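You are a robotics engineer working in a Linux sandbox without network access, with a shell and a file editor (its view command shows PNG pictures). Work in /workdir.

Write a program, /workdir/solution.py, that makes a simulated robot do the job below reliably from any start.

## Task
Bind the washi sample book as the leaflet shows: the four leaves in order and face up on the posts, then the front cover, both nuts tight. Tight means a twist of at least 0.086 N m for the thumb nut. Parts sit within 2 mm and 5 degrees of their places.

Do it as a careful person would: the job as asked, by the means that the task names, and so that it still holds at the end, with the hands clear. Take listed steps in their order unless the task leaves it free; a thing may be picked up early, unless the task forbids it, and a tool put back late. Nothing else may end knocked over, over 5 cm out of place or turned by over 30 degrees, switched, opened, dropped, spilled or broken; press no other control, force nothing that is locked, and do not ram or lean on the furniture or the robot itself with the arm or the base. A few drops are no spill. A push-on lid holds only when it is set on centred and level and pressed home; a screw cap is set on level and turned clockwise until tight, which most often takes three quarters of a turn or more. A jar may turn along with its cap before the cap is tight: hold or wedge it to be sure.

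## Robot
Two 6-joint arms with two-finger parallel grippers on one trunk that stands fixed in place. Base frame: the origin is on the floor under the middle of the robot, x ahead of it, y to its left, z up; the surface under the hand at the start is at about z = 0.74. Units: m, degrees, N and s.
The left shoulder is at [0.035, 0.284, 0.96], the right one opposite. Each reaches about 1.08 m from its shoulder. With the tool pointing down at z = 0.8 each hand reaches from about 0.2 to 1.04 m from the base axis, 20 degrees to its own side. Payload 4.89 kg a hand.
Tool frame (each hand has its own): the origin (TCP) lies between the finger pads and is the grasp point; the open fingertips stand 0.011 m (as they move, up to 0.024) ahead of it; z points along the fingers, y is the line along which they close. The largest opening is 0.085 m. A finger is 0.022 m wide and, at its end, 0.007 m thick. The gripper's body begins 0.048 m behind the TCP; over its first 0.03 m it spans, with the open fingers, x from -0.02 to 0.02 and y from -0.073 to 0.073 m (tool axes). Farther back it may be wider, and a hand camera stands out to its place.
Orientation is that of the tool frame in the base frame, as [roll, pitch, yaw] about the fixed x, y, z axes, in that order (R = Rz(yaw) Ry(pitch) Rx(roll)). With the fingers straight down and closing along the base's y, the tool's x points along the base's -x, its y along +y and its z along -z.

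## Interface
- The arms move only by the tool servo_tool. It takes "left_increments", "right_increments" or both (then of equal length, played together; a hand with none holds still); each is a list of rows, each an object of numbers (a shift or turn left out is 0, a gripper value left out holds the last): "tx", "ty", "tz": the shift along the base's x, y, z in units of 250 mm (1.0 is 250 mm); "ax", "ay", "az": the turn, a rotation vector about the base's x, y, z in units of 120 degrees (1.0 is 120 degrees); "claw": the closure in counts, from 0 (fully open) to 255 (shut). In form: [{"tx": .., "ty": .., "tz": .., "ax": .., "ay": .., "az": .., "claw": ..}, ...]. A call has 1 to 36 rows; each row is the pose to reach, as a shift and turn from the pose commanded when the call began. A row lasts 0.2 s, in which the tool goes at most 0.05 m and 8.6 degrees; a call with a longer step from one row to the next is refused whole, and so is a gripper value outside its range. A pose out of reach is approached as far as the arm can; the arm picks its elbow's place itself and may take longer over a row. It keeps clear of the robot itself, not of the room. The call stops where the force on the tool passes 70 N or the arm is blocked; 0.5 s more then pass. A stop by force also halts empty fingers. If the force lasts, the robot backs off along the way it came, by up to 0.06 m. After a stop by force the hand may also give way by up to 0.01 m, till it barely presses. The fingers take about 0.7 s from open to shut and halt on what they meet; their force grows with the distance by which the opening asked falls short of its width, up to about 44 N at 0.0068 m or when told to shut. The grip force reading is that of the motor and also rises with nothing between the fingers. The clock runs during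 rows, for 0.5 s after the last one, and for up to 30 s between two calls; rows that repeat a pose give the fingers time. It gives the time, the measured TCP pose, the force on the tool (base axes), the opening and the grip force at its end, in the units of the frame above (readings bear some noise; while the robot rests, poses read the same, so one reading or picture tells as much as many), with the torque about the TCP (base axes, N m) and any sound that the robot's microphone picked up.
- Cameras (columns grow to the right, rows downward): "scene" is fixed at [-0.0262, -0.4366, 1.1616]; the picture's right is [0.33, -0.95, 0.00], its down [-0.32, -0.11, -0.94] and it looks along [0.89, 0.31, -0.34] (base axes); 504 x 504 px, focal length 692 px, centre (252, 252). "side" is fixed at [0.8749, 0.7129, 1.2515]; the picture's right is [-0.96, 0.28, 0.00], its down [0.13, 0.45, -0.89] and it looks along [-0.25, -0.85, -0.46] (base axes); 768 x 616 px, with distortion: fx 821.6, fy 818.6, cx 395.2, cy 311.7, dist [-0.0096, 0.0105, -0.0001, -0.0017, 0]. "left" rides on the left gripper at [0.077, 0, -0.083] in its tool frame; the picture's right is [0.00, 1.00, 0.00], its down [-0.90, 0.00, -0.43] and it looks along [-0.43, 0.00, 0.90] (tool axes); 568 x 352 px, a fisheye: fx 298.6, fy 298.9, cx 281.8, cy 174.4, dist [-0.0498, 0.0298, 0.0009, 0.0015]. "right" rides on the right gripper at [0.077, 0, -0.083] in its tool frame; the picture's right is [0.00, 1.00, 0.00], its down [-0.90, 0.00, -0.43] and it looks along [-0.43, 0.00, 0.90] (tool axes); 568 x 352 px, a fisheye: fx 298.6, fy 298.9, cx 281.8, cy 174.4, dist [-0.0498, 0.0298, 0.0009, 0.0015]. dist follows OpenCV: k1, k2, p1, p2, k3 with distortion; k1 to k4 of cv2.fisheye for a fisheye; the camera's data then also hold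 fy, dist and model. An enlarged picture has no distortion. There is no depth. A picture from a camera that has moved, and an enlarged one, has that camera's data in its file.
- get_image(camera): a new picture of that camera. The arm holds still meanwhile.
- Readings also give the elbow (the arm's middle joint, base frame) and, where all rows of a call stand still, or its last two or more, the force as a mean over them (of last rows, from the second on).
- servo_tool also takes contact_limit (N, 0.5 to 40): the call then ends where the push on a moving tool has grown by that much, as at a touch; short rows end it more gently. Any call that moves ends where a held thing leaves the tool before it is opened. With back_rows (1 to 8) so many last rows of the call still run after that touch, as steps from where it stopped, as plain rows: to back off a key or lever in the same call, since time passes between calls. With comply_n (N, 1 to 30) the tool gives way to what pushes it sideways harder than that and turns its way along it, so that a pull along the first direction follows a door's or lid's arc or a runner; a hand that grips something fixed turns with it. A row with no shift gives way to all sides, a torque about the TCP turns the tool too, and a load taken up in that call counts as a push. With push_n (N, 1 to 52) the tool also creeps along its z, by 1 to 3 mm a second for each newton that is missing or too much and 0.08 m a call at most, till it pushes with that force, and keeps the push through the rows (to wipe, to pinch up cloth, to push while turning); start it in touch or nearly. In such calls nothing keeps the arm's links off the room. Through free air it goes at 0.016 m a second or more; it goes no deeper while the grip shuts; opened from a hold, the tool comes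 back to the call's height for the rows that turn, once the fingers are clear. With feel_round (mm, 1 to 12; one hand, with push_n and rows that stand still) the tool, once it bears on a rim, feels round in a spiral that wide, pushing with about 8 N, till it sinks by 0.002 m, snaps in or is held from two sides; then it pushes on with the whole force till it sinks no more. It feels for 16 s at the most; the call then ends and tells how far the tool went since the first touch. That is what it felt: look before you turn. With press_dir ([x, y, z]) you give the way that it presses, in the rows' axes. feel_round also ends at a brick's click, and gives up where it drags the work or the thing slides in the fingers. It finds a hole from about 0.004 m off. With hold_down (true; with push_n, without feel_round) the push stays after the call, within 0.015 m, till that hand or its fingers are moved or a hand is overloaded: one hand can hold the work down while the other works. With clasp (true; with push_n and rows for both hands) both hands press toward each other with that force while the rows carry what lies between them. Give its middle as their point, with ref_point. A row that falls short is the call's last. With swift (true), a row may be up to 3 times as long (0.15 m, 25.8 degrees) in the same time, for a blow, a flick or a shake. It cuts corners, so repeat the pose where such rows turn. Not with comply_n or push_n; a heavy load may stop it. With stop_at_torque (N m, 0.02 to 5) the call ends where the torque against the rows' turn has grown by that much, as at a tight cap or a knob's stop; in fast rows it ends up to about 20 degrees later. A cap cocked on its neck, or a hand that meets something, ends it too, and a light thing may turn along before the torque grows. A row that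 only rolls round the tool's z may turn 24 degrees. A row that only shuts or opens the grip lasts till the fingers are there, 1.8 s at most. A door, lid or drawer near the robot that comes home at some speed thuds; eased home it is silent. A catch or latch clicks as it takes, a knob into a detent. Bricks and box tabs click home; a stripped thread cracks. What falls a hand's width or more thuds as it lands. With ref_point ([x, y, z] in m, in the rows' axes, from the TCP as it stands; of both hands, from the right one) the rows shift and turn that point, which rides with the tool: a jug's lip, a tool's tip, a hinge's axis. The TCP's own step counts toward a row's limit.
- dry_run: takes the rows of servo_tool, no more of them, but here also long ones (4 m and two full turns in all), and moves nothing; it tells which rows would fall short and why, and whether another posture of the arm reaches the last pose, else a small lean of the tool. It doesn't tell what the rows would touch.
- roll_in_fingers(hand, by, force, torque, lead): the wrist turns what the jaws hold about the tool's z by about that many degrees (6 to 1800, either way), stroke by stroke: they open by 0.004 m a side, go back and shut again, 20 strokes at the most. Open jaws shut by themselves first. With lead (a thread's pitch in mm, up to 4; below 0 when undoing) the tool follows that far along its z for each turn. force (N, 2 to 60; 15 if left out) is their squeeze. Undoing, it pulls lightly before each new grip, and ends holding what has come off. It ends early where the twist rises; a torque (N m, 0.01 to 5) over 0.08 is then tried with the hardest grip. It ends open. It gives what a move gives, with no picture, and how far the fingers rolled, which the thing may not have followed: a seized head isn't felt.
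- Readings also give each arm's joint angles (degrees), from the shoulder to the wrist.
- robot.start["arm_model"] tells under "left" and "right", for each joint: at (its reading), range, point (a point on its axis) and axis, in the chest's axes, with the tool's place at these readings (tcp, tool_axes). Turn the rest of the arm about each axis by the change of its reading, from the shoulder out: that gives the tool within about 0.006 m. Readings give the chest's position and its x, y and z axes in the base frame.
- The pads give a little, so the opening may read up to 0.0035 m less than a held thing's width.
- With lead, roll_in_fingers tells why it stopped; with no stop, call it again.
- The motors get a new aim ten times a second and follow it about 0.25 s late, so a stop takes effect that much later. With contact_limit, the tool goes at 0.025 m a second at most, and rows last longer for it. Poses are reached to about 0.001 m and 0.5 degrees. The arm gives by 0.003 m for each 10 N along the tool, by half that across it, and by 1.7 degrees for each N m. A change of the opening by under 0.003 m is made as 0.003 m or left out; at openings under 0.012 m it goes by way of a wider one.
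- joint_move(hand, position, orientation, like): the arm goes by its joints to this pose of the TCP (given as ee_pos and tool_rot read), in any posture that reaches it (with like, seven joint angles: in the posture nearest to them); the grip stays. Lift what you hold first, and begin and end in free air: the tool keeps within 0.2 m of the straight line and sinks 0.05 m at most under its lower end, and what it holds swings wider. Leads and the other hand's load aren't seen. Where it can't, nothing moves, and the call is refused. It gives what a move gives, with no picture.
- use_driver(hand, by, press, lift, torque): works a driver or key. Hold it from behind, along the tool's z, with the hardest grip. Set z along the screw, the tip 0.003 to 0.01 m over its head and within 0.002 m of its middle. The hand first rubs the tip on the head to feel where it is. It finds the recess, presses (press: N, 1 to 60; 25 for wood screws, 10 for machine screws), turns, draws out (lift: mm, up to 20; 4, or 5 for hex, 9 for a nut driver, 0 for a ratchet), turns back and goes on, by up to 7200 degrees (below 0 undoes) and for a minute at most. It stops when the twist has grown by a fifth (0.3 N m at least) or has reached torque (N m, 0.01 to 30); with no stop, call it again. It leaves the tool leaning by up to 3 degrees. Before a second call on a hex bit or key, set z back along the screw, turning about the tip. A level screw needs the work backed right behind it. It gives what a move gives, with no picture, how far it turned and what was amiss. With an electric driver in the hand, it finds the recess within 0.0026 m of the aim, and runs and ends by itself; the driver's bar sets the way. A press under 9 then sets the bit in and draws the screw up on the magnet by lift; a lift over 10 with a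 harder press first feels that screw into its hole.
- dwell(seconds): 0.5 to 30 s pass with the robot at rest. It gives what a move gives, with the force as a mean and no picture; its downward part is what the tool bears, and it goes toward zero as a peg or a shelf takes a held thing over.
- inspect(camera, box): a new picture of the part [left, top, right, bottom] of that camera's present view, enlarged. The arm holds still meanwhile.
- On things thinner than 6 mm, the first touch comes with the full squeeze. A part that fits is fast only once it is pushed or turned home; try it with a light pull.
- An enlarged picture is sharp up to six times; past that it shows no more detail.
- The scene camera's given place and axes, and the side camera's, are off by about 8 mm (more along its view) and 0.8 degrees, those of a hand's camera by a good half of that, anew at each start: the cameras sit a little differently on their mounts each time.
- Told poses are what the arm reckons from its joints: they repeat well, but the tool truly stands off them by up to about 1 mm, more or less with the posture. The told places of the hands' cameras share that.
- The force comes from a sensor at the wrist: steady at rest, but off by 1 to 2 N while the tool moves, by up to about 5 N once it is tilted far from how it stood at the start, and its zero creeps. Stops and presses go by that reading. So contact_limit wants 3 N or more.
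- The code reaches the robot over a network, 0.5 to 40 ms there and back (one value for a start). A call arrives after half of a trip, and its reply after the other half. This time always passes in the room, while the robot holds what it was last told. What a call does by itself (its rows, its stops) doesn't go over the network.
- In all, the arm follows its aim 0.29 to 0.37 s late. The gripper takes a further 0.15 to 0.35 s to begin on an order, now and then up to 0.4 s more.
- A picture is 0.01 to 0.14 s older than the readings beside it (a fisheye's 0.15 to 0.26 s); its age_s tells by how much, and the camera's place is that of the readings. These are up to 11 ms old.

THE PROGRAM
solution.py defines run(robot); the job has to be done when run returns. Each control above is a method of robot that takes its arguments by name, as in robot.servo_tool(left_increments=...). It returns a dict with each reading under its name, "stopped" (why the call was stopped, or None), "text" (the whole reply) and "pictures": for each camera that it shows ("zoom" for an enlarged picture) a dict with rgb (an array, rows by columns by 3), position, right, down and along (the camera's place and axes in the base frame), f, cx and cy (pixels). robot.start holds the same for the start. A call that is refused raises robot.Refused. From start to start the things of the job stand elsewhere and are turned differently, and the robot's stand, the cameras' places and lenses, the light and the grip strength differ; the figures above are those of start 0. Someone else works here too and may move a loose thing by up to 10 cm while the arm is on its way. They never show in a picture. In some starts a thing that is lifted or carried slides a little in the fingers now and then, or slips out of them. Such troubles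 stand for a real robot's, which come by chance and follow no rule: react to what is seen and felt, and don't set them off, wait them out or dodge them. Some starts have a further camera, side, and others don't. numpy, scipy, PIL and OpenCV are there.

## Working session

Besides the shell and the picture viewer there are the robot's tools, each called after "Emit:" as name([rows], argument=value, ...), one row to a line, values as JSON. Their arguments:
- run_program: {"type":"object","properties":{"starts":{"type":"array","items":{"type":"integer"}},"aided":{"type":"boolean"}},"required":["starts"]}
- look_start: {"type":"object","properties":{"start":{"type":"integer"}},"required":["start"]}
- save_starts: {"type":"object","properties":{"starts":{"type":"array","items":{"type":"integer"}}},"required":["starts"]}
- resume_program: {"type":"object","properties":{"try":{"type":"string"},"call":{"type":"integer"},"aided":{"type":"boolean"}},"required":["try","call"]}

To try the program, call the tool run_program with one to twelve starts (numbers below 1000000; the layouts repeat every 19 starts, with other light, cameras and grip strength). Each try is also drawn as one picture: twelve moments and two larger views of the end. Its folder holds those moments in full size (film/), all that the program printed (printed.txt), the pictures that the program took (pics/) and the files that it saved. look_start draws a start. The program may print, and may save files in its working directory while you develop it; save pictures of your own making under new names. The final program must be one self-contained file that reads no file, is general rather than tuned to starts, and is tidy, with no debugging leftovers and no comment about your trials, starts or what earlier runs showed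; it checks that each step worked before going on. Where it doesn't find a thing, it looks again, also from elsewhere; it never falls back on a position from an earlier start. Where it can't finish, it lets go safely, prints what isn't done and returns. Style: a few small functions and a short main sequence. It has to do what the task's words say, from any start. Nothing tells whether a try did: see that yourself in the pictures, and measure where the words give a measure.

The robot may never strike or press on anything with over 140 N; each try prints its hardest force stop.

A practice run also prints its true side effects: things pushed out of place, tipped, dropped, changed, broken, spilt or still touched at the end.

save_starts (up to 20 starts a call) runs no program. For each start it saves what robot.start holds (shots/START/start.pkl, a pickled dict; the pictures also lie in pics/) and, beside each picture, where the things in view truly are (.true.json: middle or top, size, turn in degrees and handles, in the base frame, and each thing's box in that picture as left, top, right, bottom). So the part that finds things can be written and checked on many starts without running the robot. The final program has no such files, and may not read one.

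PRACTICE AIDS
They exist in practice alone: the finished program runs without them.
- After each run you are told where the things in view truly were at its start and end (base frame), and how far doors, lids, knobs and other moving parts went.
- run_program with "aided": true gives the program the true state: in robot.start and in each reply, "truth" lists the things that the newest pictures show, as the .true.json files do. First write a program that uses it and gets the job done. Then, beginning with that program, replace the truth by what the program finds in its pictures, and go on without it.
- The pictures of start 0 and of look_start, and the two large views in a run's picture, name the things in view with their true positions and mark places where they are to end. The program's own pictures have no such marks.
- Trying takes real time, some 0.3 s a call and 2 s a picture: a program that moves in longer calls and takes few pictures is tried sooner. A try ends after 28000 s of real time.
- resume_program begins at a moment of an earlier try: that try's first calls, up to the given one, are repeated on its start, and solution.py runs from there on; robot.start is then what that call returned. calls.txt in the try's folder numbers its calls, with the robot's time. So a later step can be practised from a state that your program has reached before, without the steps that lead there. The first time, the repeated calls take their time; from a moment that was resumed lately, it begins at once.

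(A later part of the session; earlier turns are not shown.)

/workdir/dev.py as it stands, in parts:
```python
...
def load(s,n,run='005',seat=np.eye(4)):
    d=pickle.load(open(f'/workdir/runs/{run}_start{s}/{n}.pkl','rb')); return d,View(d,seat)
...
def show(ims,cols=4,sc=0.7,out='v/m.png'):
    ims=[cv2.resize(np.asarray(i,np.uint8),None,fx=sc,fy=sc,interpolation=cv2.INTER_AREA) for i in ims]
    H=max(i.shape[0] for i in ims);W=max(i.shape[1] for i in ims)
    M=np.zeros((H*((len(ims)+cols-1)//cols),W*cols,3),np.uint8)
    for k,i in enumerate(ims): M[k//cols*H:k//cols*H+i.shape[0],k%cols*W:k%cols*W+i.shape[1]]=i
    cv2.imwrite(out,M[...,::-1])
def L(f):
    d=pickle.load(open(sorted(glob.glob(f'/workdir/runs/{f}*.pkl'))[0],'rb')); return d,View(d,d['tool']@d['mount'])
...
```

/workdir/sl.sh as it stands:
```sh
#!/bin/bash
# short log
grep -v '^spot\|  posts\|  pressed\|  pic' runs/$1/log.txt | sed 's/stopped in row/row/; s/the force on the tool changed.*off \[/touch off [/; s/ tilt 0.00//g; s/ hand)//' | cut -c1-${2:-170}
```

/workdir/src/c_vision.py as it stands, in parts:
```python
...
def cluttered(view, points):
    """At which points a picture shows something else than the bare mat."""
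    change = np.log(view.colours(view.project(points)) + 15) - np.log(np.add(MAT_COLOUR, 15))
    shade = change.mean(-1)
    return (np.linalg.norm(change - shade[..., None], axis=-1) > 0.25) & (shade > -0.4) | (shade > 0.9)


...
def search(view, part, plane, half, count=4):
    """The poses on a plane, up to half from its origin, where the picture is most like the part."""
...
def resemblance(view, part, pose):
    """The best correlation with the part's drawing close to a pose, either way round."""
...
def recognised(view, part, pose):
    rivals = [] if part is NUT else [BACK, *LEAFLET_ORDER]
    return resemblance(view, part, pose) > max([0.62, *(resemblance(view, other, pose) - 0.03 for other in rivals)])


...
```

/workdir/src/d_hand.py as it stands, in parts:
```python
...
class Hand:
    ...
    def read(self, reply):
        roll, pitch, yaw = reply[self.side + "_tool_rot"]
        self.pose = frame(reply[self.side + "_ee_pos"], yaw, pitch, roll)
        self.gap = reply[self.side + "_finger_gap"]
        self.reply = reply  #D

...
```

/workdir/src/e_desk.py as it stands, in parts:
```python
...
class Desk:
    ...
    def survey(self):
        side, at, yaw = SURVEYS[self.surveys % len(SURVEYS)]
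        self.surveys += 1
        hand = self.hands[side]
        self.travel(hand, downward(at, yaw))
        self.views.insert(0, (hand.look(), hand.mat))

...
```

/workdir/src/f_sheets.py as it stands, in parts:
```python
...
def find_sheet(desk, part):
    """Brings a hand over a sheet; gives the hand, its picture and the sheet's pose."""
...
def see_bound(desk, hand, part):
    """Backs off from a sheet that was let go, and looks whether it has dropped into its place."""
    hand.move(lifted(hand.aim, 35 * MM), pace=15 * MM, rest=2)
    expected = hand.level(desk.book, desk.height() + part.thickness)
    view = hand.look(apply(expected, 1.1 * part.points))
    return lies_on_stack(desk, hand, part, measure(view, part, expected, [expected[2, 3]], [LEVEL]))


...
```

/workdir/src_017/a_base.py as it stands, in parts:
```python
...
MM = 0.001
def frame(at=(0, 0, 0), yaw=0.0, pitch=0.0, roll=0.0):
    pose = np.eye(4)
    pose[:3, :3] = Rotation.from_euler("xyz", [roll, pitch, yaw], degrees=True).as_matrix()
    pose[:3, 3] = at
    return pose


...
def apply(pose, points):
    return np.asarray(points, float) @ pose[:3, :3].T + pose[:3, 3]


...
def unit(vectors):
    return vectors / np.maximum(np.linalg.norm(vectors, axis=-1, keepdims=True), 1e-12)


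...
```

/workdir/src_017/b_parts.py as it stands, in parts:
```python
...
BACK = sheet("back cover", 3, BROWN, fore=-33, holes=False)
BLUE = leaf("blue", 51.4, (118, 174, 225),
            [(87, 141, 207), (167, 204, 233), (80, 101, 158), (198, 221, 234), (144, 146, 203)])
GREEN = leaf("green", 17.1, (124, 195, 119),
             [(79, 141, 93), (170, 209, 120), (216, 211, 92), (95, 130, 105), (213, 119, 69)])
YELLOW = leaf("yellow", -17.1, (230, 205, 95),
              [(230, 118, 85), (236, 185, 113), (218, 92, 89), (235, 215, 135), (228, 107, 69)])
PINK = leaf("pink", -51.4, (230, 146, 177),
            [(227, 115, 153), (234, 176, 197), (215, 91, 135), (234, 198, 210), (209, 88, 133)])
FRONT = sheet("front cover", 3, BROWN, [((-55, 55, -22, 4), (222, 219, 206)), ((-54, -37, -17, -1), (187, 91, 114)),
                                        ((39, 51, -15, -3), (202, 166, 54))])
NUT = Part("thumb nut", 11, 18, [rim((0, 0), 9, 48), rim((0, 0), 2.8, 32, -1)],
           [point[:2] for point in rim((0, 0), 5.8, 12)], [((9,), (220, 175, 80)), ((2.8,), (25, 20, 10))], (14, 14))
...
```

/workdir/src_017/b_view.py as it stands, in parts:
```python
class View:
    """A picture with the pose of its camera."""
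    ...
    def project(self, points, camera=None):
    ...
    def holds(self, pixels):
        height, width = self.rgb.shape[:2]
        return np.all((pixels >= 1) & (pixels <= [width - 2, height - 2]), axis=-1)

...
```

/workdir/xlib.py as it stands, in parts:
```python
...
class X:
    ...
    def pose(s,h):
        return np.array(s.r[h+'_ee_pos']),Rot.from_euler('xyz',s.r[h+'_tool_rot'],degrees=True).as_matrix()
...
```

```bash
cd /workdir && grep -v '  post \|  book\|measure b\|preplan\|   aim' runs/023_start16/log.txt | tail -42 | cut -c1-210
```

```text
  measure green leaf (663.5 -59.0 755.7 yaw 60.72 tilt 0.00) [0.93 0.83 0.04 0.29 0.08 0.  ] like 0.81 True
  measure green leaf (665.2 -56.5 755.7 yaw 60.70 tilt 3.30) [0.96 0.89 0.04 0.   0.42 0.  ] like 0.81 True
  measure green leaf (665.2 -56.0 755.7 yaw 60.71 tilt 0.00) [0.97 0.81 0.04 0.   0.33 0.  ] like 0.81 True
  pic 34 survey left 297.3 land [0.1 0.  0.4]
spot green leaf [('(663.7 -61.9 759.0 yaw 60.00 tilt 0.00)', 0.7, True)]
  pic 35 find_sheet right 306.3 land [-0.73  0.25  0.3 ]
  measure green leaf (663.5 -59.1 756.2 yaw 60.74 tilt 2.70) [0.91 0.89 0.08 0.25 0.17 0.  ] like 0.82 True
  measure green leaf (663.4 -58.8 756.4 yaw 60.74 tilt 0.00) [0.91 0.8  0.04 0.21 0.17 0.  ] like 0.82 True
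  measure green leaf (663.6 -59.1 756.4 yaw 60.74 tilt 3.80) [0.93 0.92 0.08 0.25 0.17 0.  ] like 0.82 True
  measure green leaf (663.4 -58.8 756.4 yaw 60.74 tilt 0.00) [0.91 0.8  0.04 0.21 0.17 0.  ] like 0.82 True
  measure green leaf (665.1 -56.4 756.2 yaw 60.74 tilt 3.51) [0.99 0.86 0.08 0.   0.25 0.  ] like 0.82 True
  measure green leaf (665.1 -55.8 756.3 yaw 60.72 tilt 0.00) [0.96 0.77 0.08 0.   0.25 0.  ] like 0.82 True
  pic 36 survey right 310.4 land [-0.1  0.   0.1]
spot green leaf [('(657.6 -60.6 759.0 yaw 65.00 tilt 0.00)', 0.53, False), ('(877.8 -4.5 759.0 yaw -135.00 tilt 0.00)', 0.54, False), ('(508.6 -248.4 759.0 yaw 50.00 tilt 0.00)', 0.51, False), ('(645.4 -89.7 75
  pic 37 survey left 318.5 land [-0.9  0.1  0.2]
spot green leaf [('(663.0 -64.1 759.0 yaw 60.00 tilt 0.00)', 0.7, True)]
  pic 38 find_sheet right 327.5 land [0.17 0.64 0.2 ]
  measure green leaf (663.5 -58.5 756.6 yaw 60.75 tilt 1.09) [0.91 0.86 0.04 0.21 0.17 0.  ] like 0.82 True
  measure green leaf (663.5 -58.4 756.9 yaw 60.72 tilt 0.00) [0.94 0.81 0.04 0.21 0.17 0.  ] like 0.82 True
  measure green leaf (663.6 -58.6 756.6 yaw 60.74 tilt 2.56) [0.93 0.86 0.04 0.21 0.17 0.  ] like 0.82 True
  measure green leaf (663.5 -58.4 756.9 yaw 60.72 tilt 0.00) [0.94 0.81 0.04 0.21 0.17 0.  ] like 0.82 True
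  measure green leaf (664.9 -56.3 756.6 yaw 60.74 tilt 2.55) [0.94 0.86 0.08 0.   0.25 0.  ] like 0.82 True
  measure green leaf (665.0 -55.9 756.9 yaw 60.71 tilt 0.00) [0.91 0.78 0.04 0.   0.25 0.  ] like 0.82 True
  pic 39 survey right 331.1 land [-0.3 -0.2  0.1]
spot green leaf [('(666.0 -60.2 759.0 yaw 60.00 tilt 0.00)', 0.8, True), ('(655.1 -85.1 759.0 yaw -120.00 tilt 0.00)', 0.52, False), ('(882.7 -7.3 759.0 yaw -135.00 tilt 0.00)', 0.5, False)]
  pic 40 find_sheet right 336.0 land [0.09 0.29 0.  ]
  measure green leaf (663.5 -59.4 756.8 yaw 60.66 tilt 3.39) [0.93 0.89 0.04 0.29 0.17 0.  ] like 0.82 True
  measure green leaf (663.2 -59.4 757.1 yaw 60.65 tilt 0.00) [0.91 0.83 0.04 0.29 0.   0.  ] like 0.82 True
  measure green leaf (663.4 -59.3 756.8 yaw 60.66 tilt 1.64) [0.94 0.86 0.04 0.25 0.17 0.  ] like 0.82 True
  measure green leaf (663.3 -59.3 757.1 yaw 60.65 tilt 0.00) [0.9  0.83 0.04 0.29 0.08 0.  ] like 0.82 True
  measure green leaf (664.9 -56.9 756.8 yaw 60.66 tilt 3.84) [0.96 0.88 0.04 0.   0.42 0.  ] like 0.82 True
  measure green leaf (664.2 -57.7 757.1 yaw 60.64 tilt 0.00) [0.91 0.81 0.04 0.   0.17 0.  ] like 0.83 True
  pic 41 survey left 344.8 land [-0.5 -0.1  0. ]
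spot green leaf [('(661.8 -63.9 759.0 yaw 60.00 tilt 0.00)', 0.71, True), ('(506.9 -255.0 759.0 yaw 50.00 tilt 0.00)', 0.49, False)]
  pic 42 find_sheet right 353.7 land [-0.33 -0.   -0.2 ]
  measure green leaf (663.6 -58.7 756.1 yaw 60.71 tilt 1.62) [0.94 0.88 0.04 0.21 0.17 0.  ] like 0.81 True
  measure green leaf (663.6 -58.5 756.4 yaw 60.69 tilt 0.00) [0.96 0.81 0.08 0.17 0.08 0.  ] like 0.82 True
  measure green leaf (663.6 -58.8 756.2 yaw 60.71 tilt 3.11) [0.94 0.91 0.04 0.25 0.17 0.  ] like 0.82 True
  measure green leaf (663.6 -58.5 756.4 yaw 60.69 tilt 0.00) [0.94 0.81 0.04 0.21 0.08 0.  ] like 0.82 True
  measure green leaf (665.1 -56.2 756.2 yaw 60.71 tilt 3.64) [0.99 0.88 0.08 0.   0.42 0.  ] like 0.82 True
  measure green leaf (665.2 -55.7 756.4 yaw 60.68 tilt 0.00) [0.97 0.77 0.08 0.   0.33 0.  ] like 0.82 True
!  the green leaf was not found
```

```bash
cd /workdir && ./sl.sh 023_start2 150 | grep -v '  post \|  book\|measure back\|preplan\|   aim' | tail -42; ./sl.sh 023_start7 150 | grep -A12 -B6 DRAG
```

```text
  measure yellow leaf (880.4 60.3 763.9 yaw -136.66 tilt 0.47) [0.93 1.   1.   1.   1.   0.33] like 0.89 True
on stack? (227.2 76.3 7.5 yaw -129.94)
plan yellow leaf left 180 18 13 3.93 [0.48 0.82 0.71]
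gripped yellow leaf F [-0.6, 0.0, 0.4] T [0.01, -0.05, -0.01] gap 0.0499 grip 18.8
  measure yellow leaf (658.0 -64.5 782.2 yaw -7.17 tilt 1.63) [0.91 0.83 1.   1.   0.5  1.  ] like 0.87 True
  measure green leaf (646.9 11.6 754.7 yaw -7.14) [0.91 0.8  0.71 1.   0.67 0.75] like 0.86 True
held (13.5 -1.3 23.6 yaw 179.31 tilt 17.91) -> (12.8 0.2 24.7 yaw 179.31 tilt 19.24)
lowered 9.9 F [0.5, 0.2, -0.2] T [-0.03, 0.1, 0.02] gap 0.0499 grip 18.5
  measure yellow leaf (646.5 11.7 756.6 yaw -7.60) [0.93 0.81 1.   1.   0.58 0.58] like 0.92 True
on stack? (0.1 0.2 0.2 yaw -0.61)
  measure pink leaf (753.2 187.6 763.7 yaw -131.63 tilt 0.42) [1.   1.   1.   1.   0.67 0.08] like 0.87 True
on stack? (84.6 187.8 5.3 yaw -124.64)
plan pink leaf left 180 18 -13 3.09 [0.32 0.38 0.54 0.75 0.64]
gripped pink leaf F [-0.4, 0.3, 0.1] T [-0.04, -0.01, 0.0] gap 0.0499 grip 18.6
  measure pink leaf (658.4 -64.1 783.5 yaw -8.02 tilt 0.78) [0.87 0.83 0.17 1.   0.58 1.  ] like 0.82 True
  measure yellow leaf (646.3 11.2 757.3 yaw -7.84) [0.9  0.59 0.   1.   0.58 0.08] like 0.77 True
held (-11.8 -1.4 15.2 yaw 179.36 tilt 18.13) -> (-12.2 0.5 15.2 yaw 179.70 tilt 17.82)
lowered 6.4 F [0.1, 0.7, 1.6] T [-0.03, 0.04, 0.05] gap 0.0499 grip 19.1
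  measure pink leaf (646.4 11.8 761.7 yaw -7.35) [1.   0.86 0.04 0.79 0.17 0.08] like 0.88 True
on stack? (0.2 0.9 3.3 yaw -0.45)
RECOVER
  measure yellow leaf (641.1 7.3 750.6 yaw -7.64) [0.83 0.56 0.08 0.08 0.17 0.  ] like 0.57 False
  measure pink leaf (645.1 10.6 760.7 yaw -7.43 tilt 4.61) [1.   1.   0.   1.   0.17 0.  ] like 0.87 True
on stack? (-0.9 -0.4 2.0 yaw -0.53 tilt 4.61)
plan pink leaf right 180 18 13 2.70 [0.36 0.3  0.25 0.23 0.23]
gripped pink leaf F [-0.2, -1.8, 2.5] T [0.0, -0.12, -0.06] gap 0.0496 grip 18.2
  measure pink leaf (658.3 -66.2 789.4 yaw -6.79 tilt 10.50) [0.97 0.77 1.   1.   1.   1.  ] like 0.82 True
  measure yellow leaf (646.2 11.5 754.8 yaw -6.54) [0.93 0.36 0.79 1.   0.58 0.75] like 0.54 False
RECOVER
  measure yellow leaf (646.9 11.3 758.7 yaw -7.07) [0.87 0.55 1.   1.   0.67 0.5 ] like 0.72 False
  measure pink leaf (646.9 11.3 759.4 yaw -7.00 tilt 0.17) [1.   1.   1.   0.79 0.5  0.67] like 0.89 True
on stack? (0.8 0.6 0.7 yaw -0.10)
  measure front cover (510.0 -177.5 763.8 yaw -131.91 tilt 0.21) [0.93 0.88 1.   1.   0.75 0.58] like 0.86 True
on stack? (-112.5 -203.3 2.4 yaw -125.01)
plan front cover left 180 18 0 3.24 [0.66 0.46 0.38 0.38 0.46 0.73 0.61]
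gripped front cover F [-0.6, -0.2, 0.4] T [0.03, -0.07, 0.01] gap 0.0499 grip 18.6
  measure front cover (658.0 -64.9 783.7 yaw -7.30 tilt 1.01) [0.88 0.84 1.   1.   0.83 1.  ] like 0.80 True
  measure pink leaf (646.4 11.8 758.8 yaw -7.24) [1.   0.53 0.5  1.   0.5  0.75] like 0.84 True
held (0.7 -1.4 19.1 yaw 179.36 tilt 18.13) -> (0.5 0.3 19.2 yaw 179.04 tilt 17.70)
lowered 6.1 F [0.8, 0.0, -0.5] T [-0.01, 0.16, 0.01] gap 0.0499 grip 19.3
  measure front cover (646.1 11.6 760.5 yaw -7.62) [0.67 0.71 1.   1.   0.75 0.67] like 0.88 True
on stack? (0.0 0.7 -0.9 yaw -0.71)
preplan front cover left 0 0 0 0.80 [0 0 0 0 0 0 0]
  measure front cover (760.5 165.5 750.1 yaw 147.05 tilt 0.12) [1.   1.   1.   1.   0.92 1.  ] like 0.83 True
on stack? (-17.9 -66.1 -11.5 yaw 1.87)
plan front cover left 0 18 -39 3.00 [0.24 0.3  0.35 0.35 0.35 0.35 0.35]
   STOP left 435.6 row 12 (left: touch off [0.06 0.42 4.49] F [-1.1, 1.5, 0.1] T [-0.18, -0.15, 0.02] gap 0.0572 grip 0.0
gripped front cover F [-1.0, 1.4, 0.9] T [-0.23, -0.19, 0.03] gap 0.0471 grip 0.6
DRAG [-13.64  26.72   0.  ]
   STOP left 445.5 row 11 (left: touch off [ 0.58  0.45 24.16] F [-0.9, 0.0, 1.0] T [0.0, -0.07, 0.01] gap 0.0181 grip 0.0
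dragged (747.1 191.5 774.2 yaw 170.30 tilt 0.22) F [-0.9, -2.5, 3.1] T [0.05, -0.2, -0.01] gap 0.0181 grip 0.1
RECOVER
  measure pink leaf (707.0 119.0 758.8 yaw 143.72) [1.   0.97 1.   1.   0.67 0.67] like 0.84 True
  post [-0.1   1.15  0.  ] margin 2.15
  post [0.  1.1 0. ] margin 1.77
  book (708.1 121.3 751.0 yaw 145.18) -> (707.0 120.1 750.8 yaw 143.71)
preplan front cover left 0 0 0 0.80 [0 0 0 0 0 0 0]
  measure front cover (760.8 165.9 750.1 yaw 147.29 tilt 0.15) [1. 1. 1. 1. 1. 1.] like 0.86 True
on stack? (-16.2 -68.8 -11.5 yaw 3.58)
plan front cover left 0 18 -39 2.29 [0.1  0.14 0.19 0.23 0.23 0.26 0.31]
   STOP left 468.8 row 13 (left: touch off [0.41 1.18 1.44] F [-1.4, 1.7, 0.3] T [-0.22, -0.25, 0.03] gap 0.0572 grip 0.1
```

```bash
cd /workdir && cat > /tmp/a.py <<'E'
exec(open('/workdir/dev.py').read())
ims=[]
F=sorted(glob.glob('runs/023_start2/p*see_bound.pkl'))
print(F)
for f in [F[-2]]+sorted(glob.glob('runs/023_start2/p*find_sheet.pkl'))[-3:-1]+['runs/023_start16/p035']+sorted(glob.glob('runs/023_start7/p*find_sheet.pkl'))[-2:]:
    d,v=L(f[5:].replace('.pkl','')); ims.append(d['rgb']); print(f)
show(ims,3,0.7)
E
python3 /tmp/a.py
```

```text
['runs/023_start2/p045_see_bound.pkl', 'runs/023_start2/p083_see_bound.pkl', 'runs/023_start2/p087_see_bound.pkl', 'runs/023_start2/p090_see_bound.pkl', 'runs/023_start2/p110_see_bound.pkl']
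runs/023_start2/p090_see_bound.pkl
runs/023_start2/p098_find_sheet.pkl
runs/023_start2/p107_find_sheet.pkl
runs/023_start16/p035
runs/023_start7/p045_find_sheet.pkl
runs/023_start7/p048_find_sheet.pkl
```

View /workdir/v/m.png

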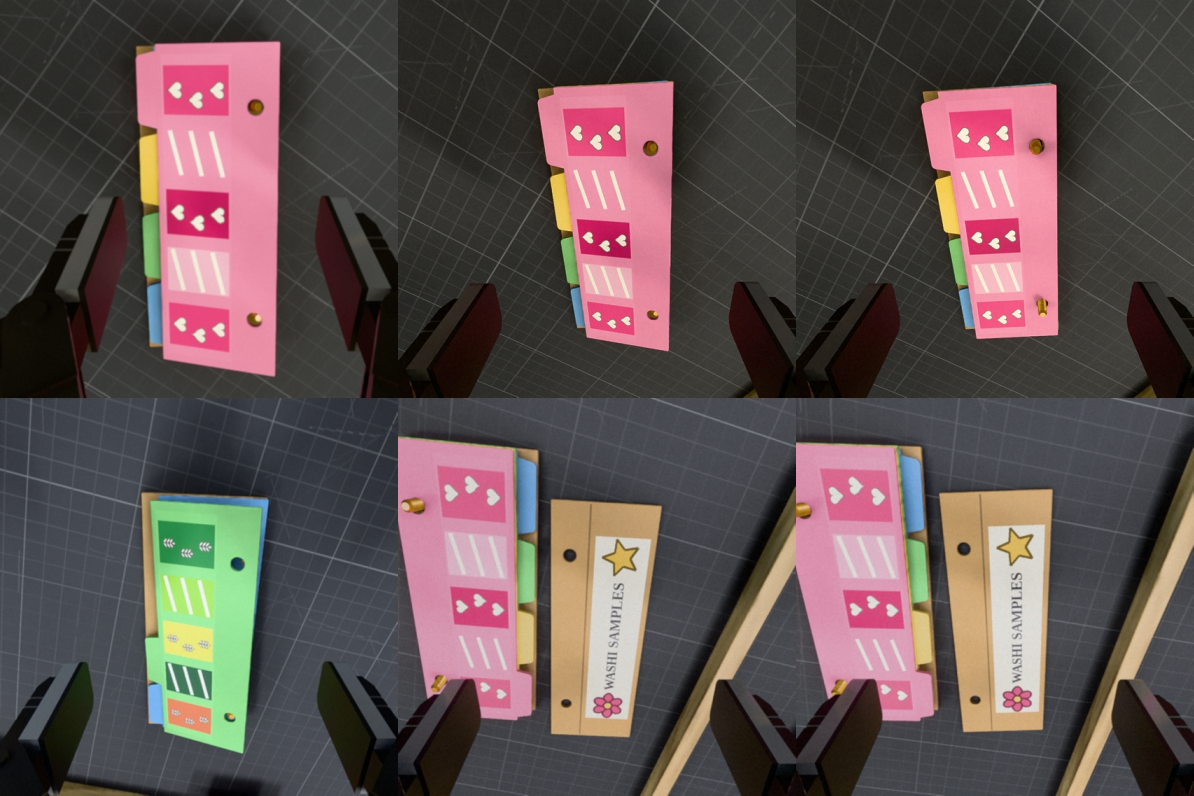

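```bash
cd /workdir && grep -B4 SHORT runs/023_start2/log.txt | grep -v measure | cut -c1-330; cat > /tmp/a.py <<'E'
exec(open('/workdir/dev.py').read())
import re,ast
from multiprocessing import Pool
cv2.setNumThreads(1)
def job(f):
    d=pickle.load(open(f,'rb')); v=View(d,d['tool']@d['mount']); out=[]
    middle = v.pose[:2, 3] + 0.15 * unit(v.pose[:2, 2])
    for part in (BACK,BLUE,GREEN,YELLOW,PINK,FRONT,NUT):
        for k,p in enumerate(search(v, part, frame((*middle, d['mat'] + (3 if part is BACK else 11) * MM)), 0.42)):
            if recognised(v,part,p):
                ring=apply(p,part.points[part.side<(1 if part is NUT else 4)]+12*MM*part.normals[part.side<(1 if part is NUT else 4)])
                seen=v.holds(v.project(ring))
                out.append((f,part.name,k,p[:2,3],float(resemblance(v,part,p)),1-cluttered(v,ring).mean(),seen.mean()))
    return out
F=sorted(glob.glob('runs/023_start2/p*survey.pkl'))[:24]+sorted(glob.glob('runs/023_start16/p*survey.pkl'))+sorted(glob.glob('runs/017_start13/p*survey.pkl'))+[f for s in (7,8,10,12,14,15,17,18) for f in sorted(glob.glob(f'runs/017_start{s}/p*survey.pkl'))[:3]]
with Pool(8) as P: R=sum(P.map(job,F),[])
pickle.dump(R,open('/tmp/R.pkl','wb'))
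import matplotlib; matplotlib.use('Agg'); import matplotlib.pyplot as plt
E
nproc; time python3 /tmp/a.py 2>&1 | tail -2
```

```text
  pic 16 check_book right 150.8 land [-0.38  0.31  0.2 ]
  pic 17 survey left 158.8 land [ 0.1  0.3 -0.7]
spot back cover [('(881.9 59.0 750.4 yaw 45.00 tilt 0.00)', 0.78, False), ('(1050.9 434.5 750.4 yaw 25.00 tilt 0.00)', 0.69, True), ('(296.3 262.2 750.4 yaw 90.00 tilt 0.00)', 0.67, True), ('(749.9 188.1 750.4 yaw 50.00 tilt 0.00)', 0.64, False)]
   STOP left 165.9 SHORT off [-53.85 -46.59  31.2 ] F [0.0, -0.2, -0.3] T [0.03, -0.01, -0.01] gap 0.0849 grip 0.1
--
  pic 30 check_book right 268.1 land [ 0.02 -0.01  0.1 ]
  pic 31 survey left 276.2 land [ 0.   0.2 -0.1]
spot back cover [('(881.8 58.7 750.4 yaw 45.00 tilt 0.00)', 0.77, False), ('(1050.8 434.3 750.4 yaw 25.00 tilt 0.00)', 0.69, True), ('(293.2 262.0 750.4 yaw 90.00 tilt 0.00)', 0.67, True), ('(749.8 187.8 750.4 yaw 50.00 tilt 0.00)', 0.64, False)]
   STOP left 283.3 SHORT off [-53.98 -46.95  31.7 ] F [0.3, -0.2, 0.1] T [0.03, 0.06, -0.01] gap 0.0853 grip 0.0
--
  posts [array([0.91, 0.67], dtype=float32), array([0.03, 0.14], dtype=float32)]
  pic 38 survey left 331.2 land [-0.6  0.3  0.5]
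spot back cover [('(884.8 66.5 750.4 yaw 45.00 tilt 0.00)', 0.81, False), ('(752.6 200.4 750.4 yaw 50.00 tilt 0.00)', 0.67, False), ('(586.2 -396.0 750.4 yaw 95.00 tilt 0.00)', 0.58, False), ('(1064.5 471.0 750.4 yaw -85.00 tilt 0.00)', 0.65, True)]
   STOP left 338.1 SHORT off [-39.73 -42.59  21.5 ] F [-0.1, -0.1, -0.2] T [0.0, 0.0, -0.01] gap 0.0853 grip 0.0
2
    ^^^^^^^^^^^^^^^^^
ModuleNotFoundError: No module named 'matplotlib'
real	7m9.703s
user	13m16.355s
sys	0m29.434s
```

```bash
cd /workdir && cat > /tmp/b.py <<'E'
import pickle,numpy as np
R=pickle.load(open('/tmp/R.pkl','rb'))
print(len(R))
# print those with low ring or far away
import collections
for name in sorted({r[1] for r in R}):
    X=[r for r in R if r[1]==name]
    hi=[r for r in X if r[5]>=0.3]; lo=[r for r in X if r[5]<0.3]
    print('==',name,len(hi),len(lo))
    print('  lo:',' '.join('(%s %.0f,%.0f l%.2f m%.2f)'%(r[0].split('_start')[1][:7],*(r[3]*1000),r[4],r[5]) for r in lo[:12]))
    print('  hi weak:',' '.join('(%s k%d %.0f,%.0f l%.2f m%.2f s%.1f)'%(r[0].split('_start')[1][:7],r[2],*(r[3]*1000),r[4],r[5],r[6]) for r in sorted(hi,key=lambda r:r[4])[:10]))
    print('  hi ring pct',np.percentile([r[5] for r in hi if r[4]>0.78],[0,5,50]).round(2))
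E
python3 /tmp/b.py
```

```text
605
== back cover 135 39
  lo: (2/p008_ 890,69 l0.77 m0.30) (2/p017_ 1051,435 l0.69 m0.00) (2/p017_ 296,262 l0.67 m0.00) (2/p023_ 891,66 l0.73 m0.18) (2/p031_ 1051,434 l0.69 m0.00) (2/p031_ 293,262 l0.67 m0.00) (2/p038_ 1064,471 l0.65 m0.19) (2/p048_ 1051,435 l0.68 m0.00) (2/p048_ 296,259 l0.67 m0.00) (2/p054_ 892,67 l0.74 m0.23) (2/p057_ 1059,468 l0.65 m0.20) (2/p065_ 1063,436 l0.68 m0.00)
  hi weak: (2/p069_ k2 413,65 l0.62 m0.43 s1.0) (2/p019_ k2 411,62 l0.62 m0.43 s1.0) (2/p049_ k2 412,63 l0.62 m0.43 s1.0) (12/p039 k3 894,317 l0.63 m0.50 s1.0) (10/p039 k1 486,150 l0.63 m0.36 s0.8) (16/p012 k1 886,-9 l0.63 m0.46 s1.0) (8/p044_ k3 934,274 l0.63 m0.50 s1.0) (8/p044_ k1 486,145 l0.63 m0.36 s0.8) (8/p044_ k2 932,336 l0.64 m0.50 s1.0) (16/p024 k0 887,-8 l0.64 m0.46 s1.0)
  hi ring pct [0.91 1.   1.  ]
== blue leaf 55 0
  lo: 
  hi weak: (16/p001 k1 754,109 l0.63 m0.64 s1.0) (16/p018 k1 756,116 l0.64 m0.65 s1.0) (16/p026 k0 753,116 l0.64 m0.66 s1.0) (16/p041 k0 756,116 l0.64 m0.66 s1.0) (2/p031_ k0 656,-18 l0.64 m0.57 s1.0) (16/p016 k1 753,116 l0.64 m0.66 s1.0) (16/p037 k0 753,116 l0.65 m0.65 s1.0) (16/p034 k0 757,116 l0.65 m0.62 s1.0) (2/p042_ k0 649,-49 l0.65 m0.81 s1.0) (16/p001 k0 819,43 l0.67 m0.83 s1.0)
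  hi ring pct [0.61 0.68 0.82]
== front cover 99 0
  lo: 
  hi weak: (16/p018 k2 575,152 l0.62 m0.45 s0.6) (12/p001 k3 529,-381 l0.62 m0.39 s1.0) (16/p041 k2 552,129 l0.62 m0.54 s0.6) (16/p018 k1 554,131 l0.63 m0.53 s0.6) (2/p038_ k3 817,459 l0.63 m0.45 s1.0) (16/p001 k1 548,124 l0.63 m0.54 s0.6) (17/p018 k2 492,139 l0.64 m0.37 s0.8) (2/p025_ k3 817,455 l0.64 m0.60 s1.0) (15/p039 k1 790,426 l0.64 m0.48 s1.0) (12/p008 k3 456,-328 l0.64 m0.54 s1.0)
  hi ring pct [0.53 0.54 0.64]
== green leaf 53 0
  lo: 
  hi weak: (2/p065_ k0 611,-208 l0.64 m0.64 s1.0) (16/p018 k0 575,-315 l0.64 m0.69 s1.0) (13/p008 k0 582,-307 l0.64 m0.65 s0.7) (2/p011_ k0 575,-243 l0.66 m0.67 s0.7) (2/p038_ k0 575,-243 l0.66 m0.67 s0.7) (2/p025_ k0 577,-244 l0.67 m0.67 s0.7) (16/p034 k0 664,-62 l0.70 m1.00 s1.0) (16/p037 k0 663,-64 l0.70 m0.96 s1.0) (16/p041 k0 662,-64 l0.71 m1.00 s1.0) (13/p012 k0 581,-307 l0.72 m0.47 s0.7)
  hi ring pct [0.49 0.52 0.82]
== pink leaf 66 0
  lo: 
  hi weak: (2/p025_ k2 783,406 l0.62 m0.61 s1.0) (2/p011_ k3 783,406 l0.63 m0.60 s1.0) (16/p037 k0 753,116 l0.64 m0.69 s1.0) (16/p034 k0 755,118 l0.64 m0.73 s1.0) (16/p032 k3 462,-398 l0.66 m0.42 s1.0) (16/p023 k3 462,-399 l0.66 m0.43 s1.0) (16/p018 k0 756,116 l0.66 m0.69 s1.0) (16/p041 k0 754,114 l0.66 m0.70 s1.0) (16/p016 k0 753,116 l0.66 m0.70 s1.0) (16/p026 k0 753,116 l0.67 m0.70 s1.0)
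  hi ring pct [0.4  0.48 0.68]
== thumb nut 107 1
  lo: (2/p031_ 680,-28 l0.62 m0.19)
  hi weak: (12/p039 k0 778,-66 l0.63 m0.40 s1.0) (12/p001 k1 566,-141 l0.65 m0.92 s1.0) (12/p001 k0 542,-189 l0.68 m0.90 s1.0) (16/p001 k1 469,-165 l0.69 m1.00 s1.0) (2/p031_ k1 450,-104 l0.72 m1.00 s1.0) (2/p017_ k1 450,-104 l0.72 m1.00 s1.0) (2/p048_ k1 450,-104 l0.72 m1.00 s1.0) (16/p018 k1 476,-153 l0.72 m1.00 s1.0) (16/p041 k1 476,-153 l0.73 m1.00 s1.0) (2/p065_ k1 450,-104 l0.73 m1.00 s1.0)
  hi ring pct [0.85 0.93 1.  ]
== yellow leaf 49 1
  lo: (2/p023_ 885,64 l0.76 m0.29)
  hi weak: (16/p029 k0 882,-11 l0.64 m0.42 s1.0) (10/p001 k2 318,-21 l0.64 m0.38 s0.5) (14/p001 k1 469,-196 l0.65 m0.56 s1.0) (12/p008 k1 959,-8 l0.69 m0.38 s1.0) (12/p001 k1 957,-11 l0.70 m0.39 s1.0) (16/p036 k0 876,-2 l0.72 m0.50 s1.0) (16/p008 k1 878,-3 l0.72 m0.47 s1.0) (16/p032 k0 880,-1 l0.72 m0.39 s1.0) (16/p023 k0 880,-2 l0.73 m0.46 s1.0) (17/p001 k1 916,98 l0.73 m0.67 s1.0)
  hi ring pct [0.39 0.39 0.54]
```

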